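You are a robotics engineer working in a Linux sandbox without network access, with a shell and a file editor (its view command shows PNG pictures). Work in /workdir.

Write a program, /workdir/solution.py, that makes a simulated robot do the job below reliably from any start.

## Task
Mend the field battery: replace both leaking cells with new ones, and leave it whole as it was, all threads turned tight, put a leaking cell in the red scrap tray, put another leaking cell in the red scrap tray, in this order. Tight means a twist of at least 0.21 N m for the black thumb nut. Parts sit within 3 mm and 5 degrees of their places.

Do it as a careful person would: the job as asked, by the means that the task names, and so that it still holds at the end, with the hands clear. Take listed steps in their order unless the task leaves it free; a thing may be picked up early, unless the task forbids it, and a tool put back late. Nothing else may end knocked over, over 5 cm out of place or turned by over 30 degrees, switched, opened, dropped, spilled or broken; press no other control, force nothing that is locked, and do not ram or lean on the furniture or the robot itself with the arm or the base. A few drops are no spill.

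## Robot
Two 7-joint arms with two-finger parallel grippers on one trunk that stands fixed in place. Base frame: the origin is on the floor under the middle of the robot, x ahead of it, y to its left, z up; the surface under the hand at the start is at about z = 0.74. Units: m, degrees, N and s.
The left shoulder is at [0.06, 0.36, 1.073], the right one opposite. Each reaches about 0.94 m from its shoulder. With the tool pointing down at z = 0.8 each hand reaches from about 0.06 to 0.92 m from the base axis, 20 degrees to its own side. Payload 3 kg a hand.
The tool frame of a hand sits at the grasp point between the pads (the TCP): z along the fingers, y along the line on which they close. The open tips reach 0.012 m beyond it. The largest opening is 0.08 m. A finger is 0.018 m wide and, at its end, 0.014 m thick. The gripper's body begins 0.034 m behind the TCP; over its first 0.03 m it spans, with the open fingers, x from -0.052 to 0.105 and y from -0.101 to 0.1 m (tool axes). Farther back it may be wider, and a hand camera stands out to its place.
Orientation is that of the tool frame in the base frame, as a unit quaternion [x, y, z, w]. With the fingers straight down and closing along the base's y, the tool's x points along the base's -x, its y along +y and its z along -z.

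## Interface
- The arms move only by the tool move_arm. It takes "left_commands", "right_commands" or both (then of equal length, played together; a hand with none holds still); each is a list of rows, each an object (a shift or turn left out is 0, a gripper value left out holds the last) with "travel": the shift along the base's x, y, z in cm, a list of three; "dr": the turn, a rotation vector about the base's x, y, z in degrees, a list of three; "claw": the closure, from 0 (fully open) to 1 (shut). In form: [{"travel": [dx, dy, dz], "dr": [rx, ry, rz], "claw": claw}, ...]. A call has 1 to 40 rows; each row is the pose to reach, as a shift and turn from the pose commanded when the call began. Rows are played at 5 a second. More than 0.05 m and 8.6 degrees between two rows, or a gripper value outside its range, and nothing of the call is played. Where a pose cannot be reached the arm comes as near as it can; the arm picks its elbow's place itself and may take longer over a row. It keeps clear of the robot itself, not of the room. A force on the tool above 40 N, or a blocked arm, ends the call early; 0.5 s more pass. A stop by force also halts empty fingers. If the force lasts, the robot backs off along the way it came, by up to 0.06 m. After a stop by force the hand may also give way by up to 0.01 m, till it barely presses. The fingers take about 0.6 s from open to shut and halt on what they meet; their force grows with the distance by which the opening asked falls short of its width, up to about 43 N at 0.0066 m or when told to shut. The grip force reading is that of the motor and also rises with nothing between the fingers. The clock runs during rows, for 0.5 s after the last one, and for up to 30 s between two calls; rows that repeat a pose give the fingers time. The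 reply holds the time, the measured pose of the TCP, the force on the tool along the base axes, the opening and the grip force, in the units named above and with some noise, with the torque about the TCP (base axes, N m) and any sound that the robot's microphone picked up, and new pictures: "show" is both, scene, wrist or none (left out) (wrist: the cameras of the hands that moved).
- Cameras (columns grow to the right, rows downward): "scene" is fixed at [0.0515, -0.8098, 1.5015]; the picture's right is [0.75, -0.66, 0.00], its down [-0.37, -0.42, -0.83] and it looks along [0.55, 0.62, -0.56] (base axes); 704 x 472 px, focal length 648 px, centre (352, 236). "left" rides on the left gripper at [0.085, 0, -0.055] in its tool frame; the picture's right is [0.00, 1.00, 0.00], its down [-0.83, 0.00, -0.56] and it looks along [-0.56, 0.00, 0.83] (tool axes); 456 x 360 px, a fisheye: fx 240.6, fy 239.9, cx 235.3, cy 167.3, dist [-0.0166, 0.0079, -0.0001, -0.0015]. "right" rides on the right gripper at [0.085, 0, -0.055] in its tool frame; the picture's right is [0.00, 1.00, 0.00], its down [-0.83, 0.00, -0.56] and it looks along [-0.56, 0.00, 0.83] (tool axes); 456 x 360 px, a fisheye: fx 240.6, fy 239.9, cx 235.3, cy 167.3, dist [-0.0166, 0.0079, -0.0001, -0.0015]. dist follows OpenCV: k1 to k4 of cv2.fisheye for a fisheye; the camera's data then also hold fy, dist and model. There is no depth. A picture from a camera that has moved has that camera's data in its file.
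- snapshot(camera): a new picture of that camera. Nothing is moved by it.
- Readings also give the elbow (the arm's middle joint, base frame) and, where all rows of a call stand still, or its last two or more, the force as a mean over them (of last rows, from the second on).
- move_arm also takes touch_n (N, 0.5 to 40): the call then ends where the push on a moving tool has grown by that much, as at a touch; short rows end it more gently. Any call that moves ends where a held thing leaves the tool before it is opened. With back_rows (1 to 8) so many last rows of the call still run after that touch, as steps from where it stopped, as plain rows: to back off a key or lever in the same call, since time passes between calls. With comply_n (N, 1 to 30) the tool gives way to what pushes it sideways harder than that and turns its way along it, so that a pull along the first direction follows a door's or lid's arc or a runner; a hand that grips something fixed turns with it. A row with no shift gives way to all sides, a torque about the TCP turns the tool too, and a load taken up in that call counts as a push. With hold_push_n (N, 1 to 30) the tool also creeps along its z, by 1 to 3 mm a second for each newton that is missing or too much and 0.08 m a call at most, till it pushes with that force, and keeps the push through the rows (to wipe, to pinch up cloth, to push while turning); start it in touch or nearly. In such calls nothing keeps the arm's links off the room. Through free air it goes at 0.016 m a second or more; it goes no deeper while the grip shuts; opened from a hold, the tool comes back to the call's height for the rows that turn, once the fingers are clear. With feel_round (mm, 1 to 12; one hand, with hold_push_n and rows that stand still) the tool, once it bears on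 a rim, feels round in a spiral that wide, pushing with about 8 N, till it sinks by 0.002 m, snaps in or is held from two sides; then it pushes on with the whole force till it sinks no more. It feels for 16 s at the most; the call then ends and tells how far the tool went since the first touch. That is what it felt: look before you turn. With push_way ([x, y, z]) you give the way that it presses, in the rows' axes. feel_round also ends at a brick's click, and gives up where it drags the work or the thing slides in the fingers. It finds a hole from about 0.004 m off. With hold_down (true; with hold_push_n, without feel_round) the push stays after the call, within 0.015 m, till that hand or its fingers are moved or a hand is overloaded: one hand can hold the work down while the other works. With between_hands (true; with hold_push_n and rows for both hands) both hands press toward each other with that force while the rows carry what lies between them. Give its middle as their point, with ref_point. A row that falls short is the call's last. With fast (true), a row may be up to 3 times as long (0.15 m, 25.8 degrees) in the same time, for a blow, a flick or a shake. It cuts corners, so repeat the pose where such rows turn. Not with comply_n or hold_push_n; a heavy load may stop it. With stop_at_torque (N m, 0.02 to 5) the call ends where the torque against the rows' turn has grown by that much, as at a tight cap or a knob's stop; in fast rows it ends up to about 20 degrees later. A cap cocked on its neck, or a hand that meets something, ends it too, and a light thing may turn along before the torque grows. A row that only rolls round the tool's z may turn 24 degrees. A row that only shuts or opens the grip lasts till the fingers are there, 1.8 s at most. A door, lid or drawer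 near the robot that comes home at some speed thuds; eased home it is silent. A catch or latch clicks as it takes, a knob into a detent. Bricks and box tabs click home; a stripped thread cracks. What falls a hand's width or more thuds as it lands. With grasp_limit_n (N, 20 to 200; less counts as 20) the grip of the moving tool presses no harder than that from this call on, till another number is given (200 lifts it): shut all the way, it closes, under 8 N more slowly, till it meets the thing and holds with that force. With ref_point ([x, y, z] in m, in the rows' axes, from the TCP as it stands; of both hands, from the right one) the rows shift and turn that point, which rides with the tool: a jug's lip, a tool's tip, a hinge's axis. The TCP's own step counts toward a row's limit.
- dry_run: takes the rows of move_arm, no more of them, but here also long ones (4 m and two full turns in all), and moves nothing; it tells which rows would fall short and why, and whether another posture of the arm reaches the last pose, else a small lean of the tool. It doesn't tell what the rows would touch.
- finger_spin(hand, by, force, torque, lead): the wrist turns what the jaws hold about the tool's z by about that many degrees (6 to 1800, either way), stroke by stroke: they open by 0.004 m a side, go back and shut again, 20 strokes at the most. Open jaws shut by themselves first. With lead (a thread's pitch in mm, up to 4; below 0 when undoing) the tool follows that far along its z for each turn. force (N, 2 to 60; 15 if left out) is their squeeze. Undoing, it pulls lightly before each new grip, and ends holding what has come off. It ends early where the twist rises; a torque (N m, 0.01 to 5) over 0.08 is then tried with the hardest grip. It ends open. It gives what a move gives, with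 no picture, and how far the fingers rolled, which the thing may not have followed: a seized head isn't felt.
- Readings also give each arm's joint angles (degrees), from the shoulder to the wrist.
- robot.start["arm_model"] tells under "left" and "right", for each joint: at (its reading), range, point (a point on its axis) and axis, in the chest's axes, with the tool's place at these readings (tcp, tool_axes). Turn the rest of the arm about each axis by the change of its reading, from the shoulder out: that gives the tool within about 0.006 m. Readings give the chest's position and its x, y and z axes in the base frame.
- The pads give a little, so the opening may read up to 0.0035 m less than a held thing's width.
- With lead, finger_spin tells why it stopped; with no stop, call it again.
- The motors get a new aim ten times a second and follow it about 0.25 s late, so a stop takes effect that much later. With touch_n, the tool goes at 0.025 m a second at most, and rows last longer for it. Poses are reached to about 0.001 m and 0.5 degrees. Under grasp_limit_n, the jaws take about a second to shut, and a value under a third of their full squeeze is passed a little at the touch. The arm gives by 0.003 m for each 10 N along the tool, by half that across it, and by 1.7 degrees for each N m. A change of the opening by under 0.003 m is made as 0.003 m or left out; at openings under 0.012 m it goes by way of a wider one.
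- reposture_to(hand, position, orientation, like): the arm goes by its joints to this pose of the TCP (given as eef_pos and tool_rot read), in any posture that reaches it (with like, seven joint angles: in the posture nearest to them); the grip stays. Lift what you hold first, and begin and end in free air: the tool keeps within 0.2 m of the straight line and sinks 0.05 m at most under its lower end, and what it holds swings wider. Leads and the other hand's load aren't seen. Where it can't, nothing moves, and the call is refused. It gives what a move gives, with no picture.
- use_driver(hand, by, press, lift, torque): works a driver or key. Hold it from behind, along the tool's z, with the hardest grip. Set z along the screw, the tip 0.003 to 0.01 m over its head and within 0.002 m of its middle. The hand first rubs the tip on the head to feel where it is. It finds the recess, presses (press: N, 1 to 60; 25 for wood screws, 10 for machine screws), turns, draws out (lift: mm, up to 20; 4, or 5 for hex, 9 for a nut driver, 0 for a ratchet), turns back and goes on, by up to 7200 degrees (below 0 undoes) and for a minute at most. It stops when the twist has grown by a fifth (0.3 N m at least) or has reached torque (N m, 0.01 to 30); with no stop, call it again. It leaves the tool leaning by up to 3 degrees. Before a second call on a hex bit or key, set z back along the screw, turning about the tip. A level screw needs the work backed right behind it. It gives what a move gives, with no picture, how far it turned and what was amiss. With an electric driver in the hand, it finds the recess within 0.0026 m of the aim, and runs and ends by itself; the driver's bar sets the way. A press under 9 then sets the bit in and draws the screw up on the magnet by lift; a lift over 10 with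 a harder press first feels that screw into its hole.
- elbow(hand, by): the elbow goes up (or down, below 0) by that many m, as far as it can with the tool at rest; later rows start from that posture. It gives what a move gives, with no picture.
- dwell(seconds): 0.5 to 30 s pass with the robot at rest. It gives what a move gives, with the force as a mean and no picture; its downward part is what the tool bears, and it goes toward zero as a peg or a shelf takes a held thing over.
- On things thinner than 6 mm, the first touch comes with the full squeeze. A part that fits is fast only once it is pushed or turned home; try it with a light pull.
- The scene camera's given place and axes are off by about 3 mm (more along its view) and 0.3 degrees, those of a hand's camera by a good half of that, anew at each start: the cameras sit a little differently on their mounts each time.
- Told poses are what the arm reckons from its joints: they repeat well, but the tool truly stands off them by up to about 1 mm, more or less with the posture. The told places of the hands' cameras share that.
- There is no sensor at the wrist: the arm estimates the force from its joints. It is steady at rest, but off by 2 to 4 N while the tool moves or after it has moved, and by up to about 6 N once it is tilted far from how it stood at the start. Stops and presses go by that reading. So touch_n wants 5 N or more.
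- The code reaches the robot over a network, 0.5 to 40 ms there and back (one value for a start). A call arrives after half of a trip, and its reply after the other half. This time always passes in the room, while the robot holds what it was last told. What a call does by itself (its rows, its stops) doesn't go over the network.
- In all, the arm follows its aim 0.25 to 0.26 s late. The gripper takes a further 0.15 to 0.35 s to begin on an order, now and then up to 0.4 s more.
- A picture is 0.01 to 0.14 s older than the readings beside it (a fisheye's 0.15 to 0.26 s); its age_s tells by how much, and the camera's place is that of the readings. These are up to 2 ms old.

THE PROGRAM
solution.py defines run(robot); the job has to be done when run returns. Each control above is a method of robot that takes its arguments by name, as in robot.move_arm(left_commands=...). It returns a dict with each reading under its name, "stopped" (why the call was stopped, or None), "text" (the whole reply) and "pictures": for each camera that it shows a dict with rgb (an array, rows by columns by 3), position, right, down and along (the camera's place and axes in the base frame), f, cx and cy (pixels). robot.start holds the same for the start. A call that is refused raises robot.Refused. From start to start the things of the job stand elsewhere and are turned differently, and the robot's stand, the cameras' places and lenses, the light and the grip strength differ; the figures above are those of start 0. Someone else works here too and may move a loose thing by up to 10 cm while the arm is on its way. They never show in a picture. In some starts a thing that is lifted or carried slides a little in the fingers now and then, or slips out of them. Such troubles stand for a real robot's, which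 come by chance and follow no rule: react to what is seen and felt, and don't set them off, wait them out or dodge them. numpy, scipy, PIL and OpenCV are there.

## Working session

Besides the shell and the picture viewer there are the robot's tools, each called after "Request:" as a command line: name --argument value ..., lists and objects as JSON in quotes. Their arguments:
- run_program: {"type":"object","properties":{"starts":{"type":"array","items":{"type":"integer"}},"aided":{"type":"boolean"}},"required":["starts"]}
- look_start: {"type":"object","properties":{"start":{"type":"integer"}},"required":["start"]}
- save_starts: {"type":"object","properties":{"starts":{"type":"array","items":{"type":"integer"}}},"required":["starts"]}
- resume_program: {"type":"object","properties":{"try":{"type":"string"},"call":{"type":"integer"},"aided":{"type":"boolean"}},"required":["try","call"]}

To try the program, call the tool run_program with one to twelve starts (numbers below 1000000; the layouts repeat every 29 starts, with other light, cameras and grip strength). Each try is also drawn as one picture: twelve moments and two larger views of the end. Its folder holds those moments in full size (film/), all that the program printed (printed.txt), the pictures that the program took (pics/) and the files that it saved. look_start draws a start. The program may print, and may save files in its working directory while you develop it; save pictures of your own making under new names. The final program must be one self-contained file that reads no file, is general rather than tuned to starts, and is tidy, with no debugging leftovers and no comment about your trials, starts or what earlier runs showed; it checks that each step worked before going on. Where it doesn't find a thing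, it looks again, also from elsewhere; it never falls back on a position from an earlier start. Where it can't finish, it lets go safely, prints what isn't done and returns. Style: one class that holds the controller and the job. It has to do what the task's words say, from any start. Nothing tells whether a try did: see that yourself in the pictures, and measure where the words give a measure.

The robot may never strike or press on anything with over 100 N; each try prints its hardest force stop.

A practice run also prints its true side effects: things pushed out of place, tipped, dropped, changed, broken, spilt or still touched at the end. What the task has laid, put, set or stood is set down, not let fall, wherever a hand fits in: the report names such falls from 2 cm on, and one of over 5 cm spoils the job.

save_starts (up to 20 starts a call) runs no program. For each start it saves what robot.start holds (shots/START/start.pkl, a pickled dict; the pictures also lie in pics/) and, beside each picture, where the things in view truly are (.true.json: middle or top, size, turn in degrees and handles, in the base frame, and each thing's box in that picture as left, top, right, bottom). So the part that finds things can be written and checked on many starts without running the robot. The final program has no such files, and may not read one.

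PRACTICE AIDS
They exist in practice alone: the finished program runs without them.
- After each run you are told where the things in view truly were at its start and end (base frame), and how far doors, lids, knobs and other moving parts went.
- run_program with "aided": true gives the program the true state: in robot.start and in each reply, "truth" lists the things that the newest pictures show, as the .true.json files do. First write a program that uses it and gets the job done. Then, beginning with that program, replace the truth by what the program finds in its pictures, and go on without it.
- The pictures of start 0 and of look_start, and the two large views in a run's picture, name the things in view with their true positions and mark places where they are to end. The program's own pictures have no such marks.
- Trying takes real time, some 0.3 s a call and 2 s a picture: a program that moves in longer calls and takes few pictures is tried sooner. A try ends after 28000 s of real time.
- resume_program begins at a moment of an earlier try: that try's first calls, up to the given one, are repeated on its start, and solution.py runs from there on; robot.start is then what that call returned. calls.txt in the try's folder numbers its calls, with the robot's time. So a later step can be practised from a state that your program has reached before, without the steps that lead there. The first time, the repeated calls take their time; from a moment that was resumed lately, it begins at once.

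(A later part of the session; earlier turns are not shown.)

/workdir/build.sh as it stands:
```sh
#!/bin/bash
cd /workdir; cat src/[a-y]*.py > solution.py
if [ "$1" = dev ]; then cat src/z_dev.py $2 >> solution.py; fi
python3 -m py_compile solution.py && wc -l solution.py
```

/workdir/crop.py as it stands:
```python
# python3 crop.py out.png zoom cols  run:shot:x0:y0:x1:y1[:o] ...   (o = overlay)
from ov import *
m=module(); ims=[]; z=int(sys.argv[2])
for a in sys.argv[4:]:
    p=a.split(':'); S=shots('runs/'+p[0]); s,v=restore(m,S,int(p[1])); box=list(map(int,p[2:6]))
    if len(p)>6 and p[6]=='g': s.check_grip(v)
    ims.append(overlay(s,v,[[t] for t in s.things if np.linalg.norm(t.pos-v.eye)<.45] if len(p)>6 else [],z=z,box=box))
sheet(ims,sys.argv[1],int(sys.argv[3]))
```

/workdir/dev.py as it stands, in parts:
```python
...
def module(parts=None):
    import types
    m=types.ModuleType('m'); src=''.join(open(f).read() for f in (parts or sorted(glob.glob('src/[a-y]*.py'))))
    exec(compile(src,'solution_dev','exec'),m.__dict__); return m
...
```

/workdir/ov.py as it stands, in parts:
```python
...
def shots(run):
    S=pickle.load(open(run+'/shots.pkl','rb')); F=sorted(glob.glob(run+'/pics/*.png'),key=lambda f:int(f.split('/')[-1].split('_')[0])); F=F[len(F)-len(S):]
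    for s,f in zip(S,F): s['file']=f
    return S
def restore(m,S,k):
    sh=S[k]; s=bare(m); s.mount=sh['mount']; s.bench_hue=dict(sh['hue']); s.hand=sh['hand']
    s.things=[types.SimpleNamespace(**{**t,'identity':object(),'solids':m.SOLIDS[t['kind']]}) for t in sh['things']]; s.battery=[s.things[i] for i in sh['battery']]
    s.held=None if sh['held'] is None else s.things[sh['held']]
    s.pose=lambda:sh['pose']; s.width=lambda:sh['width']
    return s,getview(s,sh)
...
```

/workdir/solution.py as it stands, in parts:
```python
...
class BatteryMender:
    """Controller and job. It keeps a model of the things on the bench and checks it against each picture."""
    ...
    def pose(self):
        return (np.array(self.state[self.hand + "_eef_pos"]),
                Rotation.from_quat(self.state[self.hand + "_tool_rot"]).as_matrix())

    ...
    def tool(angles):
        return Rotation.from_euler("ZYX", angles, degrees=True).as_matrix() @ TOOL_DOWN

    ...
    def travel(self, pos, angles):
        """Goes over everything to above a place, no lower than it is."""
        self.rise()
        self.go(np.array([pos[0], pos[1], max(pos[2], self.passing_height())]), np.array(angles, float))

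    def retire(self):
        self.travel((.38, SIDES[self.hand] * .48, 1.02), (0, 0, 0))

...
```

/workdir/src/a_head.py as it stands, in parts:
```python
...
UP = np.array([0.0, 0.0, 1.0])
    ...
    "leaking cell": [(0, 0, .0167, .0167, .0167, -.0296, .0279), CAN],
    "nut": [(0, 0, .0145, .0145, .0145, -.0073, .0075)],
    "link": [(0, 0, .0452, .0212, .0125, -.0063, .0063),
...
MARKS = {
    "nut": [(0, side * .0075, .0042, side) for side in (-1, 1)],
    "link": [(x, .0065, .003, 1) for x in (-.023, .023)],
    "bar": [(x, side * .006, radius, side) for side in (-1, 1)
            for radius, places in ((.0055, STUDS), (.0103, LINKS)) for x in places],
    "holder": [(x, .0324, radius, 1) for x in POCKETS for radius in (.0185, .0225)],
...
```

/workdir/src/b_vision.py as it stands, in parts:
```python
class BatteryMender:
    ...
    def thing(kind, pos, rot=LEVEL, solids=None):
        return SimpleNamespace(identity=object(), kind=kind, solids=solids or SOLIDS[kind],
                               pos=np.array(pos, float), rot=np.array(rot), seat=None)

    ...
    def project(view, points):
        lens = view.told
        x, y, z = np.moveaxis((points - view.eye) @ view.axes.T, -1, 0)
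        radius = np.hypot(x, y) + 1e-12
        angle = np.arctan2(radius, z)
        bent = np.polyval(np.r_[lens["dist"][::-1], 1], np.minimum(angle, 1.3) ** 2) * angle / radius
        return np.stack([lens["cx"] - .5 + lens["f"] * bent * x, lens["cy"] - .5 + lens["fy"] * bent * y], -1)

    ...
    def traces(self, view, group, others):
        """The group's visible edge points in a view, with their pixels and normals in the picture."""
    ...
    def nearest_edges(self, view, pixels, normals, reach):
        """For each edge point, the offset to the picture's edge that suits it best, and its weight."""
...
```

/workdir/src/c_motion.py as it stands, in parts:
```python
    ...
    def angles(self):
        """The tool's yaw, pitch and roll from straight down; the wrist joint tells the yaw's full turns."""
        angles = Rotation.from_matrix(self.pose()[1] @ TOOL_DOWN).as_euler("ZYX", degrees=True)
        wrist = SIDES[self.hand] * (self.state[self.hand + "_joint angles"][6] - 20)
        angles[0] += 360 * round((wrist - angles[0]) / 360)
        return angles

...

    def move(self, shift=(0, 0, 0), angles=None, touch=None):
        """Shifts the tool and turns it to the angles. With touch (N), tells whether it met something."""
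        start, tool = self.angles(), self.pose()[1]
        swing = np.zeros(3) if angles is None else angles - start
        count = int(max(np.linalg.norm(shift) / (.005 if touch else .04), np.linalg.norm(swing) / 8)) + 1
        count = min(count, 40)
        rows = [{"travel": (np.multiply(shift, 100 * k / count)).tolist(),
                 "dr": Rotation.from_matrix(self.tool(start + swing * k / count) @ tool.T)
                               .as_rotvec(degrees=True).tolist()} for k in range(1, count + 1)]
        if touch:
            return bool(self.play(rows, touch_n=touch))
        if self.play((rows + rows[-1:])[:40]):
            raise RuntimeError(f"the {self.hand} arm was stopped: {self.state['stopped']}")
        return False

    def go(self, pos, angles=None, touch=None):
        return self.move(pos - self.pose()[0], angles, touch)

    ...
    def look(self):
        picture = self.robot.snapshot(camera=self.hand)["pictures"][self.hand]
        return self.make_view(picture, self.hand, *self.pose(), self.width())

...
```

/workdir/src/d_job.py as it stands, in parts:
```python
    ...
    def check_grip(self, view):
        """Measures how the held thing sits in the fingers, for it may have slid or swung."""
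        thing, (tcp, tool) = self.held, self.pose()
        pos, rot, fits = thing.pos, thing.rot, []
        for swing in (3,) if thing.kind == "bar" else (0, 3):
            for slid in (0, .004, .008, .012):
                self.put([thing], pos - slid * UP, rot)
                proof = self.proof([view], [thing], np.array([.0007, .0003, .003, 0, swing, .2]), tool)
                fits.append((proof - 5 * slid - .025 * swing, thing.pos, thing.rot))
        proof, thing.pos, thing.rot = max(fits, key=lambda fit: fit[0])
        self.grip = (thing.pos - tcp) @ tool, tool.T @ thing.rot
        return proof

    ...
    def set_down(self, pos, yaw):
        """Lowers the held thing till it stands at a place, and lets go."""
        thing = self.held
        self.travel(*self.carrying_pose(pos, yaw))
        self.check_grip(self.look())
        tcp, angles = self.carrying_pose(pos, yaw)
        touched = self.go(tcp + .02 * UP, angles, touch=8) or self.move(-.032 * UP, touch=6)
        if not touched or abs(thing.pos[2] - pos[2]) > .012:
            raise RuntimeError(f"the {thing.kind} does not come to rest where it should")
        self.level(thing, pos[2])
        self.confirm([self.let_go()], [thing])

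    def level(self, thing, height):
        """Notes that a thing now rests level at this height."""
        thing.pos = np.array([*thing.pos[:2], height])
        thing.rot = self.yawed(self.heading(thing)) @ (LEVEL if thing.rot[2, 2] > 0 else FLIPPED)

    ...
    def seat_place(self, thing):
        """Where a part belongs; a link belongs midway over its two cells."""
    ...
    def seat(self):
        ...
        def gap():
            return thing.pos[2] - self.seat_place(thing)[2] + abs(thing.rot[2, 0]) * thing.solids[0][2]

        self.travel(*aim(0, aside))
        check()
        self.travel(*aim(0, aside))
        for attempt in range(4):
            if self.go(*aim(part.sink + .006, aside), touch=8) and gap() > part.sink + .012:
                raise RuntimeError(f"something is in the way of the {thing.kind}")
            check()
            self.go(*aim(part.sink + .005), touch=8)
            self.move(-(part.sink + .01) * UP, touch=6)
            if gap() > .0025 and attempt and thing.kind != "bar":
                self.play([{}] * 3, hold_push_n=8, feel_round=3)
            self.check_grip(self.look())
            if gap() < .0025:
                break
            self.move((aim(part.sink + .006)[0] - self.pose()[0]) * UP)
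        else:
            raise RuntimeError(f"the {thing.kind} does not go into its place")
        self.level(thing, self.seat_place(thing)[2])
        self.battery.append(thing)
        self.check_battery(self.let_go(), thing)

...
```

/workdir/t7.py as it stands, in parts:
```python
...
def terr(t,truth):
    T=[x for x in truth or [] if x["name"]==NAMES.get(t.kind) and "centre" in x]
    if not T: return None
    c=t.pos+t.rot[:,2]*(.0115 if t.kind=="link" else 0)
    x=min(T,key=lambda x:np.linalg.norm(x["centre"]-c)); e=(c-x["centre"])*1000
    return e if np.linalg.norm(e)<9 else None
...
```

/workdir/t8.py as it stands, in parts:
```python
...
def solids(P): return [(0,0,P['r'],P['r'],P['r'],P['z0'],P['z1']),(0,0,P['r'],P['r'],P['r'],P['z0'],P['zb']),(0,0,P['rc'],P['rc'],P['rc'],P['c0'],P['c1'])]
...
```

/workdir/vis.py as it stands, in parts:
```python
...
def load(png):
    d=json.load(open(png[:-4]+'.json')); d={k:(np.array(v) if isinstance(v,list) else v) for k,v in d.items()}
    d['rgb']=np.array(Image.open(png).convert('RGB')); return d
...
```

View /workdir/v/a.png

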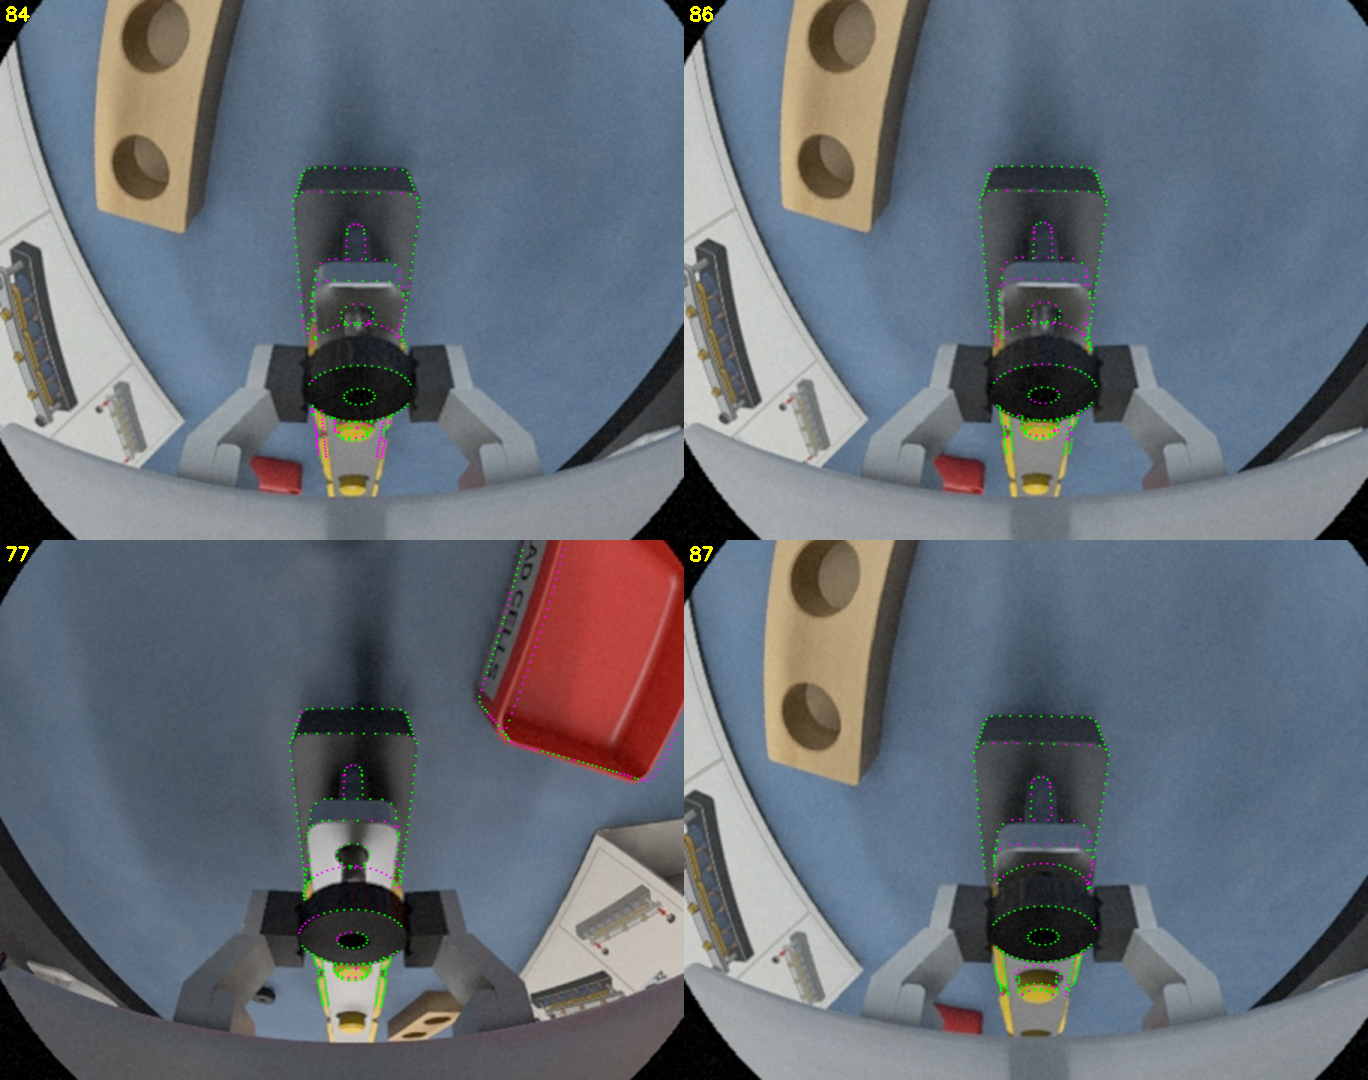

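```bash
cd /workdir && grep -n "take nut" -A12 runs/018_start9/log.txt | grep "look\|take" | cut -c1-60 | tr '\n' ';'; python3 crop.py v/a.png 5 3 018_start9:77:185:190:285:290 018_start9:77:185:190:285:290:g 018_start9:74:185:190:285:290 018_start9:75:185:190:285:290 018_start9:13:185:170:285:270 018_start9:79:185:150:285:250
```

```text
41:32 take nut  [right] t50.1;44-35   look #13;49-38   look #14;114:95 take nut  [left] t168.1;117-98   look #18;122-101   look #19;451:335 take nut  [left] t521.1;455-339   look #73;459-342   look #74;463-345   look #75;549:420 take nut  [right] t657.3;552-423   look #80;556-426   look #81;560-429   look #82;
```

View /workdir/v/a.png

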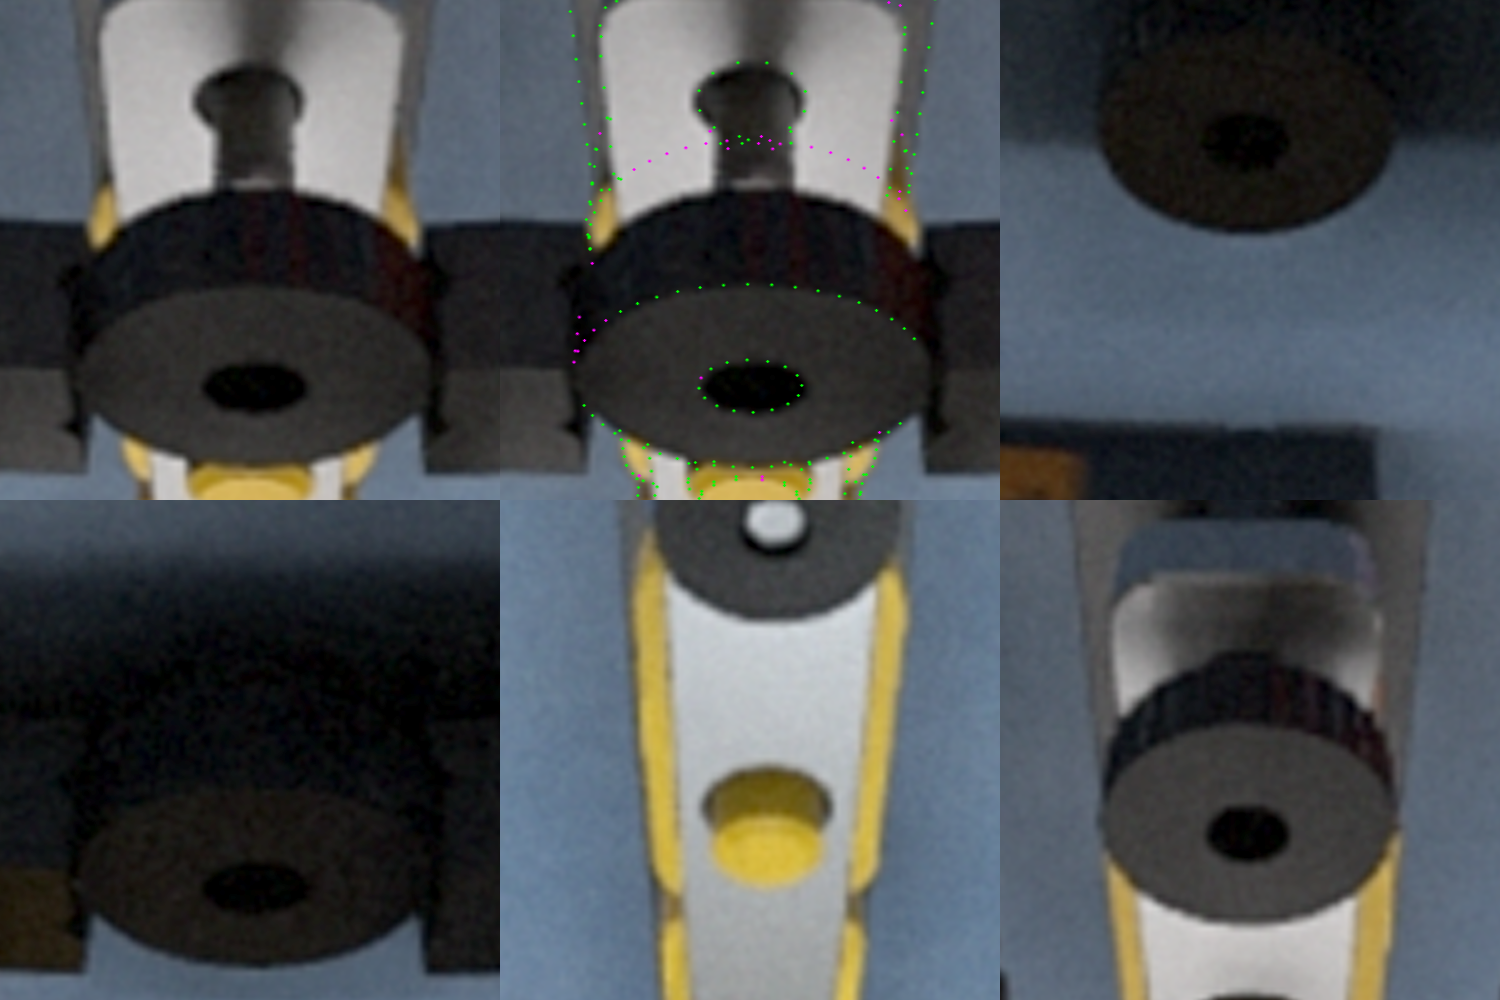

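```bash
cd /workdir
cat > t9.py <<'EOF'
from t7 import *
m=module(); D=[]
for run in sys.argv[1:]:
    S=shots(run)
    for k,sh in enumerate(S):
        for i,t in enumerate(sh['things']):
            if t['kind']!='nut' or np.linalg.norm(t['pos']-sh['pose'][0])>.08: continue
            s,v=restore(m,S,k); c=s.things[i]; e=terr(c,sh['truth'])
            if e is None: continue
            c.pos=c.pos-e/1000; c.rot=m.LEVEL
            if c.pos[2]<.76: continue
            D.append((s,v,c,[x for x in s.things if x is not c],c.pos.copy()))
print(len(D))
P=dict(r=.0147,z0=-.0025,z1=.0075,rc=.009,rh=.004)
names=list(P)
for it,reach in enumerate((4,3,3,2,2,1.5)):
    H=np.zeros((len(P),)*2); g=np.zeros(len(P)); back=[]
    m.MARKS['nut']=[(0,P['z1'],P['rh'],1)]
    for s,v,c,o,p0 in D:
        c.solids=[(0,0,P['r'],P['r'],P['r'],P['z0'],P['z1']),(0,0,P['rc'],P['rc'],P['rc'],-.0075,P['z0'])]; pts,px,n=s.traces(v,[c],o); gap,w=s.nearest_edges(v,px,n,reach)
        slope=np.stack([((s.project(v,pts+1e-5*e)-px)*n).sum(1)/1e-5 for e in np.eye(3)],1)
        L=(pts-c.pos)@c.rot; rad=np.hypot(L[:,0],L[:,1]); out=np.c_[L[:,:2]/rad[:,None],0*rad]@c.rot.T; ax=slope@c.rot[:,2]; ro=(slope*out).sum(1)
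        J=np.c_[ro*(rad>.0135),*[ax*(abs(L[:,2]-P[k])<1e-6) for k in('z0','z1')],ro*(rad<.0135)*(rad>.005),ro*(rad<.005)]
        w=w/(1+(gap/1.)**2)**2
        A=slope.T*w@slope+np.eye(3)/np.array([.0007,.0007,.0004])**2; b=slope.T*w@gap+(p0-c.pos)/np.array([.0007,.0007,.0004])**2; B=slope.T*w@J; Ai=np.linalg.inv(A)
        H+=J.T*w@J-B.T@Ai@B; g+=J.T*w@gap-B.T@Ai@b; back.append((Ai,b,B))
    d=np.linalg.solve(H+np.eye(len(P))*1e6,g)
    for k,x in zip(names,d): P[k]+=x
    for (s,v,c,o,p0),(Ai,b,B) in zip(D,back): c.pos=c.pos+Ai@(b-B@d)
    print({k:round(float(x)*1000,2) for k,x in P.items()})
for held in(True,False):
    E=np.array([(c.pos-p0)@v.tool*1000 for s,v,c,o,p0 in D if (c is s.held)==held]); print(held,len(E),E.mean(0).round(2),E.std(0).round(2))
EOF
python3 t9.py runs/018_start{2,8,9,7} runs/017_start{5,7}; python3 crop.py v/a.png 6 3 018_start9:4:330:60:430:160 018_start9:0:100:150:200:250 018_start9:79:185:150:285:250 2>&1 | tail -1
```

```text
104
{'r': 14.62, 'z0': -2.27, 'z1': 7.51, 'rc': 8.94, 'rh': 3.99}
{'r': 14.55, 'z0': -2.13, 'z1': 7.53, 'rc': 8.9, 'rh': 4.01}
{'r': 14.49, 'z0': -2.04, 'z1': 7.55, 'rc': 8.88, 'rh': 4.04}
{'r': 14.45, 'z0': -2.0, 'z1': 7.56, 'rc': 8.87, 'rh': 4.07}
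{'r': 14.42, 'z0': -1.97, 'z1': 7.58, 'rc': 8.87, 'rh': 4.08}
{'r': 14.39, 'z0': -1.97, 'z1': 7.59, 'rc': 8.86, 'rh': 4.1}
True 38 [-0.14  0.16  0.01] [0.42 0.44 0.22]
False 66 [-0.07  0.03 -0.05] [0.54 0.62 0.23]
```

```bash
cd /workdir && python3 - <<'EOF'
import pickle,numpy as np
S=pickle.load(open('shots/0/start.pkl','rb'))
a=S['arm_model']['right']
for k,v in a.items():
    if k=='joints':
        for j in v: print(j)
    else: print(k,v)
EOF
python3 - <<'EOF'
p='/workdir/src/a_head.py'; s=open(p).read()
s=s.replace('''"nut": [(0, 0, .0145, .0145, .0145, -.0073, .0075)],''','''"nut": [(0, 0, .0145, .0145, .0145, -.002, .0075), (0, 0, .009, .009, .009, -.0075, -.002)],''')
s=s.replace("side * .0075, .0042, side","side * .0075, .004, side")
open(p,'w').write(s)
p='/workdir/src/c_motion.py'; s=open(p).read()
s=s.replace('''    def move(self, shift=(0, 0, 0), angles=None, touch=None):
        """Shifts the tool and turns it to the angles. With touch (N), tells whether it met something."""''','''    def move(self, shift=(0, 0, 0), angles=None, touch=None, pace=.005):
        """Shifts the tool and turns it to the angles.

        With touch (N) it goes by pace a row, and tells whether it met something.
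        """''')
s=s.replace("(.005 if touch else .04)","(pace if touch else .04)")
open(p,'w').write(s)
p='/workdir/src/d_job.py'; s=open(p).read()
s=s.replace('''self.go(tcp + .02 * UP, angles, touch=8) or self.move(-.032 * UP, touch=6)''','''self.go(tcp + .008 * UP, angles, touch=8) or self.move(-.02 * UP, touch=6, pace=.0015)''')
s=s.replace('''self.move(-(part.sink + .01) * UP, touch=6)''','''self.move(-(part.sink + .01) * UP, touch=6, pace=.002)''')
s=s.replace('''            self.check_grip(self.look())
            if gap() < .0025:''','''            if gap() < .0025:''')
s=s.replace('''thing.pos[2] - self.seat_place(thing)[2] + abs(thing.rot[2, 0]) * thing.solids[0][2]''','''thing.pos[2] - self.seat_place(thing)[2]''')
s=s.replace('''        self.level(thing, self.seat_place(thing)[2])
''','''        self.level(thing, self.seat_place(thing))
''').replace("self.level(thing, pos[2])","self.level(thing, np.array([*thing.pos[:2], pos[2]]))")
s=s.replace('''    def level(self, thing, height):
        """Notes that a thing now rests level at this height."""
        thing.pos = np.array([*thing.pos[:2], height])
''','''    def level(self, thing, pos):
        """Notes that a thing now rests level at this place."""
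        thing.pos = pos
''')
s=s.replace('''for swing in (3,) if thing.kind == "bar" else (0, 3):''','''for swing in (0, 3):''').replace("[.0007, .0003, .003, 0, swing, .2]","[.0003, .0003, .003, 0, swing, .2]").replace(".025 * swing",".02 * swing")
open(p,'w').write(s)
EOF
cd /workdir; ./build.sh dev
```

```text
at [5.88, -17.5, 5.62, 142.02, 2.04, 55.37, 10.02]
range [[-164.0, 164.0], [-99.0, 99.0], [-164.0, 164.0], [6.0, 174.0], [-164.0, 164.0], [-33.0, 179.0], [-209.0, 119.0]]
point [[0.06, -0.36, 0.0], [0.06, -0.36, 0.0], [-0.0345, -0.3697, 0.3014], [0.0425, -0.3537, 0.3261], [0.3994, -0.2873, 0.176], [0.3994, -0.2873, 0.176], [0.4861, -0.2718, 0.0691]]
axis [[0.0, 0.0, 1.0], [-0.1025, 0.9947, 0.0], [-0.2991, -0.0308, 0.9537], [-0.1949, 0.9804, -0.0294], [0.8106, 0.1441, -0.5676], [-0.1751, 0.9845, -0.0002], [0.0009, 0.0, -1.0]]
slides [False, False, False, False, False, False, False]
tcp [0.4862, -0.2719, -0.0309]
tool_axes [[-1.0, -0.0011, -0.0009], [-0.0011, 1.0, 0.0], [0.0009, 0.0, -1.0]]
1169 solution.py
```

```bash
cd /workdir && grep -rl "dry_run" runs/*/calls.txt | head -3; grep -rh -i -m3 "fall short\|falls short\|would " runs/00*/printed.txt runs/01[0-4]*/printed.txt | cut -c1-400 | head -8; grep -n "dry_run" base.py exp1.py | head
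```

```text
(no output)
```

```bash
cd /workdir && cat > x_probe.py <<'EOF'


def run(robot):
    s = BatteryMender(robot); s.hand = "right"; s.retire()
    s.travel((.5, -.3, .9), (0, 0, 0))
    def dry(pos, ang, n=6):
        start, (p, tool) = s.angles(), s.pose(); ang = np.array(ang, float)
        rows = [{"travel": ((np.array(pos) - p) * 100 * k / n).tolist(), "dr": Rotation.from_matrix(s.tool(start + (ang - start) * k / n) @ tool.T).as_rotvec(degrees=True).tolist()} for k in range(1, n + 1)]
        r = robot.dry_run(right_commands=rows)
        print(pos, ang, {k: v for k, v in r.items() if k not in ("pictures",) and not k.startswith(("left", "right", "chest"))})
    dry((.5, -.3, .79), (0, 60, 0)); dry((.5, -.3, .79), (180, 65, 0)); dry((.5, .5, .79), (0, 0, 0)); dry((.5, -.3, .76), (-120, 0, 0)); dry((.5, -.3, .76), (250, 45, 0))
EOF
./build.sh && cat x_probe.py >> solution.py
```

```text
1066 solution.py
```

Request:
run_program --starts '[2]' --aided true

```text
start 2: the program ran to its end; ended at 6 s after 7 calls; force stops 0; side effects: none; picture: runs/019_start2/film.png
truly, at the start (base frame, m): blue dry cell middle [0.635, 0.115, 0.778], turned -90.0 degrees; blue dry cell middle [0.635, 0.069, 0.778], turned -90.0 degrees; blue dry cell middle [0.701, -0.275, 0.77], turned -118.0 degrees; blue dry cell middle [0.589, -0.272, 0.776], turned -103.0 degrees; blue dry cell middle [0.635, -0.069, 0.778], turned -90.0 degrees; blue dry cell middle [0.635, -0.115, 0.778], turned -90.0 degrees; yellow cell link middle [0.635, 0.092, 0.819], turned -90.0 degrees; yellow cell link middle [0.635, 0.0, 0.819], turned -90.0 degrees; yellow cell link middle [0.635, -0.092, 0.819], turned -90.0 degrees; clamp bar middle [0.635, 0.0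, 0.82], turned -90.0 degrees; black thumb nut middle [0.635, 0.16, 0.833], turned -90.0 degrees; black thumb nut middle [0.635, -0.16, 0.833], turned -90.0 degrees; leaking cell middle [0.635, 0.023, 0.778], turned -90.0 degrees; leaking cell middle [0.635, -0.023, 0.778], turned -90.0 degrees; cells scrap top [0.662, 0.292, 0.744], turned -126.0 degrees; red scrap tray middle [0.662, 0.292, 0.76], turned -126.0 degrees
truly, at the end (base frame, m): blue dry cell middle [0.635, 0.115, 0.778], turned -90.0 degrees; blue dry cell middle [0.635, 0.069, 0.778], turned -90.0 degrees; blue dry cell middle [0.701, -0.275, 0.77], turned -118.0 degrees; blue dry cell middle [0.589, -0.272, 0.776], turned -103.0 degrees; blue dry cell middle [0.635, -0.069, 0.778], turned -90.0 degrees; blue dry cell middle [0.635, -0.115, 0.778], turned -90.0 degrees; yellow cell link middle [0.635, 0.092, 0.819], turned -90.0 degrees; yellow cell link middle [0.635, 0.0, 0.819], turned -90.0 degrees; yellow cell link middle [0.635, -0.092, 0.819], turned -90.0 degrees; clamp bar middle [0.635, 0.0, 0.82], turned -90.0 degrees; black thumb nut middle [0.635, 0.16, 0.833], turned -90.0 degrees; black thumb nut middle [0.635, -0.16, 0.833], turned -90.0 degrees; leaking cell middle [0.635, 0.023, 0.778], turned -90.0 degrees; leaking cell middle [0.635, -0.023, 0.778], turned -90.0 degrees; cells scrap top [0.662, 0.292, 0.744], turned -126.0 degrees; spare cell block middle [0.582, -0.303, 0.755], turned -103.0 degrees
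e': [0.124, 0.056, 0.03], 'yaw': -103.0, 'tilt': 0, 'foot_top_z': [0.74, 0.77]}]}
(0.5, -0.3, 0.76) [250.  45.   0.] {'stopped': None, 'text': 'every row is in reach', 'every row is in reach': '', 'truth': [{'name': 'blue dry cell', 'centre': [0.635, 0.115, 0.778], 'size': [0.033, 0.033, 0.061], 'yaw': -90.0, 'tilt': 0, 'foot_top_z': [0.748, 0.809]}, {'name': 'blue dry cell', 'centre': [0.635, 0.069, 0.778], 'size': [0.033, 0.033, 0.061], 'yaw': -90.0, 'tilt': 180, 'foot_top_z': [0.748, 0.809]}, {'name': 'blue dry cell', 'centre': [0.701, -0.275, 0.77], 'size': [0.033, 0.033, 0.061], 'yaw': -118.0, 'tilt': 0, 'foot_top_z': [0.74, 0.801]}, {'name': 'blue dry cell', 'centre': [0.589, -0.272, 0.776], 'size': [0.033, 0.033, 0.061], 'yaw': -103.0, 'tilt': 180, 'foot_top_z': [0.746, 0.807]}, {'name': 'blue dry cell', 'centre': [0.635, -0.069, 0.778], 'size': [0.033, 0.033, 0.061], 'yaw': -90.0, 'tilt': 0, 'foot_top_z': [0.748, 0.809]}, {'name': 'blue dry cell', 'centre': [0.635, -0.115, 0.778], 'size': [0.033, 0.033, 0.061], 'yaw': -90.0, 'tilt': 180, 'foot_top_z': [0.748, 0.809]}, {'name': 'yellow cell link', 'centre': [0.635, 0.092, 0.819], 'size': [0.09, 0.042, 0.036], 'yaw': -90.0, 'tilt': 0, 'foot_top_z': [0.801, 0.837]}, {'name': 'yellow cell link', 'centre': [0.635, 0.0, 0.819], 'size': [0.09, 0.042, 0.036], 'yaw': -90.0, 'tilt': 0, 'foot_top_z': [0.801, 0.837]}, {'name': 'yellow cell link', 'centre': [0.635, -0.092, 0.819], 'size': [0.09, 0.042, 0.036], 'yaw': -90.0, 'tilt': 0, 'foot_top_z': [0.801, 0.837]}, {'name': 'clamp bar', 'centre': [0.635, 0.0, 0.82], 'size': [0.35, 0.03, 0.012], 'yaw': -90.0, 'tilt': 0, 'foot_top_z': [0.814, 0.826]}, {'name': 'black thumb nut', 'centre': [0.635, 0.16, 0.833], 'size': [0.03, 0.03, 0.015], 'yaw': -90.0, 'tilt': 0, 'foot_top_z':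 [0.826, 0.841]}, {'name': 'black thumb nut', 'centre': [0.635, -0.16, 0.833], 'size': [0.03, 0.03, 0.015], 'yaw': -90.0, 'tilt': 0, 'foot_top_z': [0.826, 0.841]}, {'name': 'leaking cell', 'centre': [0.635, 0.023, 0.778], 'size': [0.033, 0.033, 0.061], 'yaw': -90.0, 'tilt': 0, 'foot_top_z': [0.748, 0.809]}, {'name': 'leaking cell', 'centre': [0.635, -0.023, 0.778], 'size': [0.033, 0.033, 0.061], 'yaw': -90.0, 'tilt': 180, 'foot_top_z': [0.748, 0.809]}, {'name': 'cells scrap', 'top': [0.662, 0.292, 0.744], 'size': [0.124, 0.104], 'yaw': -126.0}, {'name': 'spare cell block', 'centre': [0.582, -0.303, 0.755], 'size': [0.124, 0.056, 0.03], 'yaw': -103.0, 'tilt': 0, 'foot_top_z': [0.74, 0.77]}]}
```

```bash
cd /workdir && sed "s/'truth'.*//" runs/019_start2/printed.txt | cut -c1-600
```

```text
(0.5, -0.3, 0.79) [ 0. 60.  0.] {'stopped': None, 'text': 'every row is in reach', 'every row is in reach': '', 
(0.5, -0.3, 0.79) [180.  65.   0.] {'stopped': None, 'text': 'right hand would fall short: row 6 (row 6: joint 5 at its end (1 is at the shoulder); short by 0.001 m and 24.0 degrees; another posture of the arm reaches the last pose)', 
(0.5, 0.5, 0.79) [0. 0. 0.] {'stopped': None, 'text': 'right hand would fall short: row 3, 4, 5, 6 (row 3: the arm would meet the other arm; short by 0.045 m and 0.0 degrees; no clear posture reaches the last pose from here)', 
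(0.5, -0.3, 0.76) [-120.    0.    0.] {'stopped': None, 'text': 'every row is in reach', 'every row is in reach': '', 
(0.5, -0.3, 0.76) [250.  45.   0.] {'stopped': None, 'text': 'every row is in reach', 'every row is in reach': '', 
```

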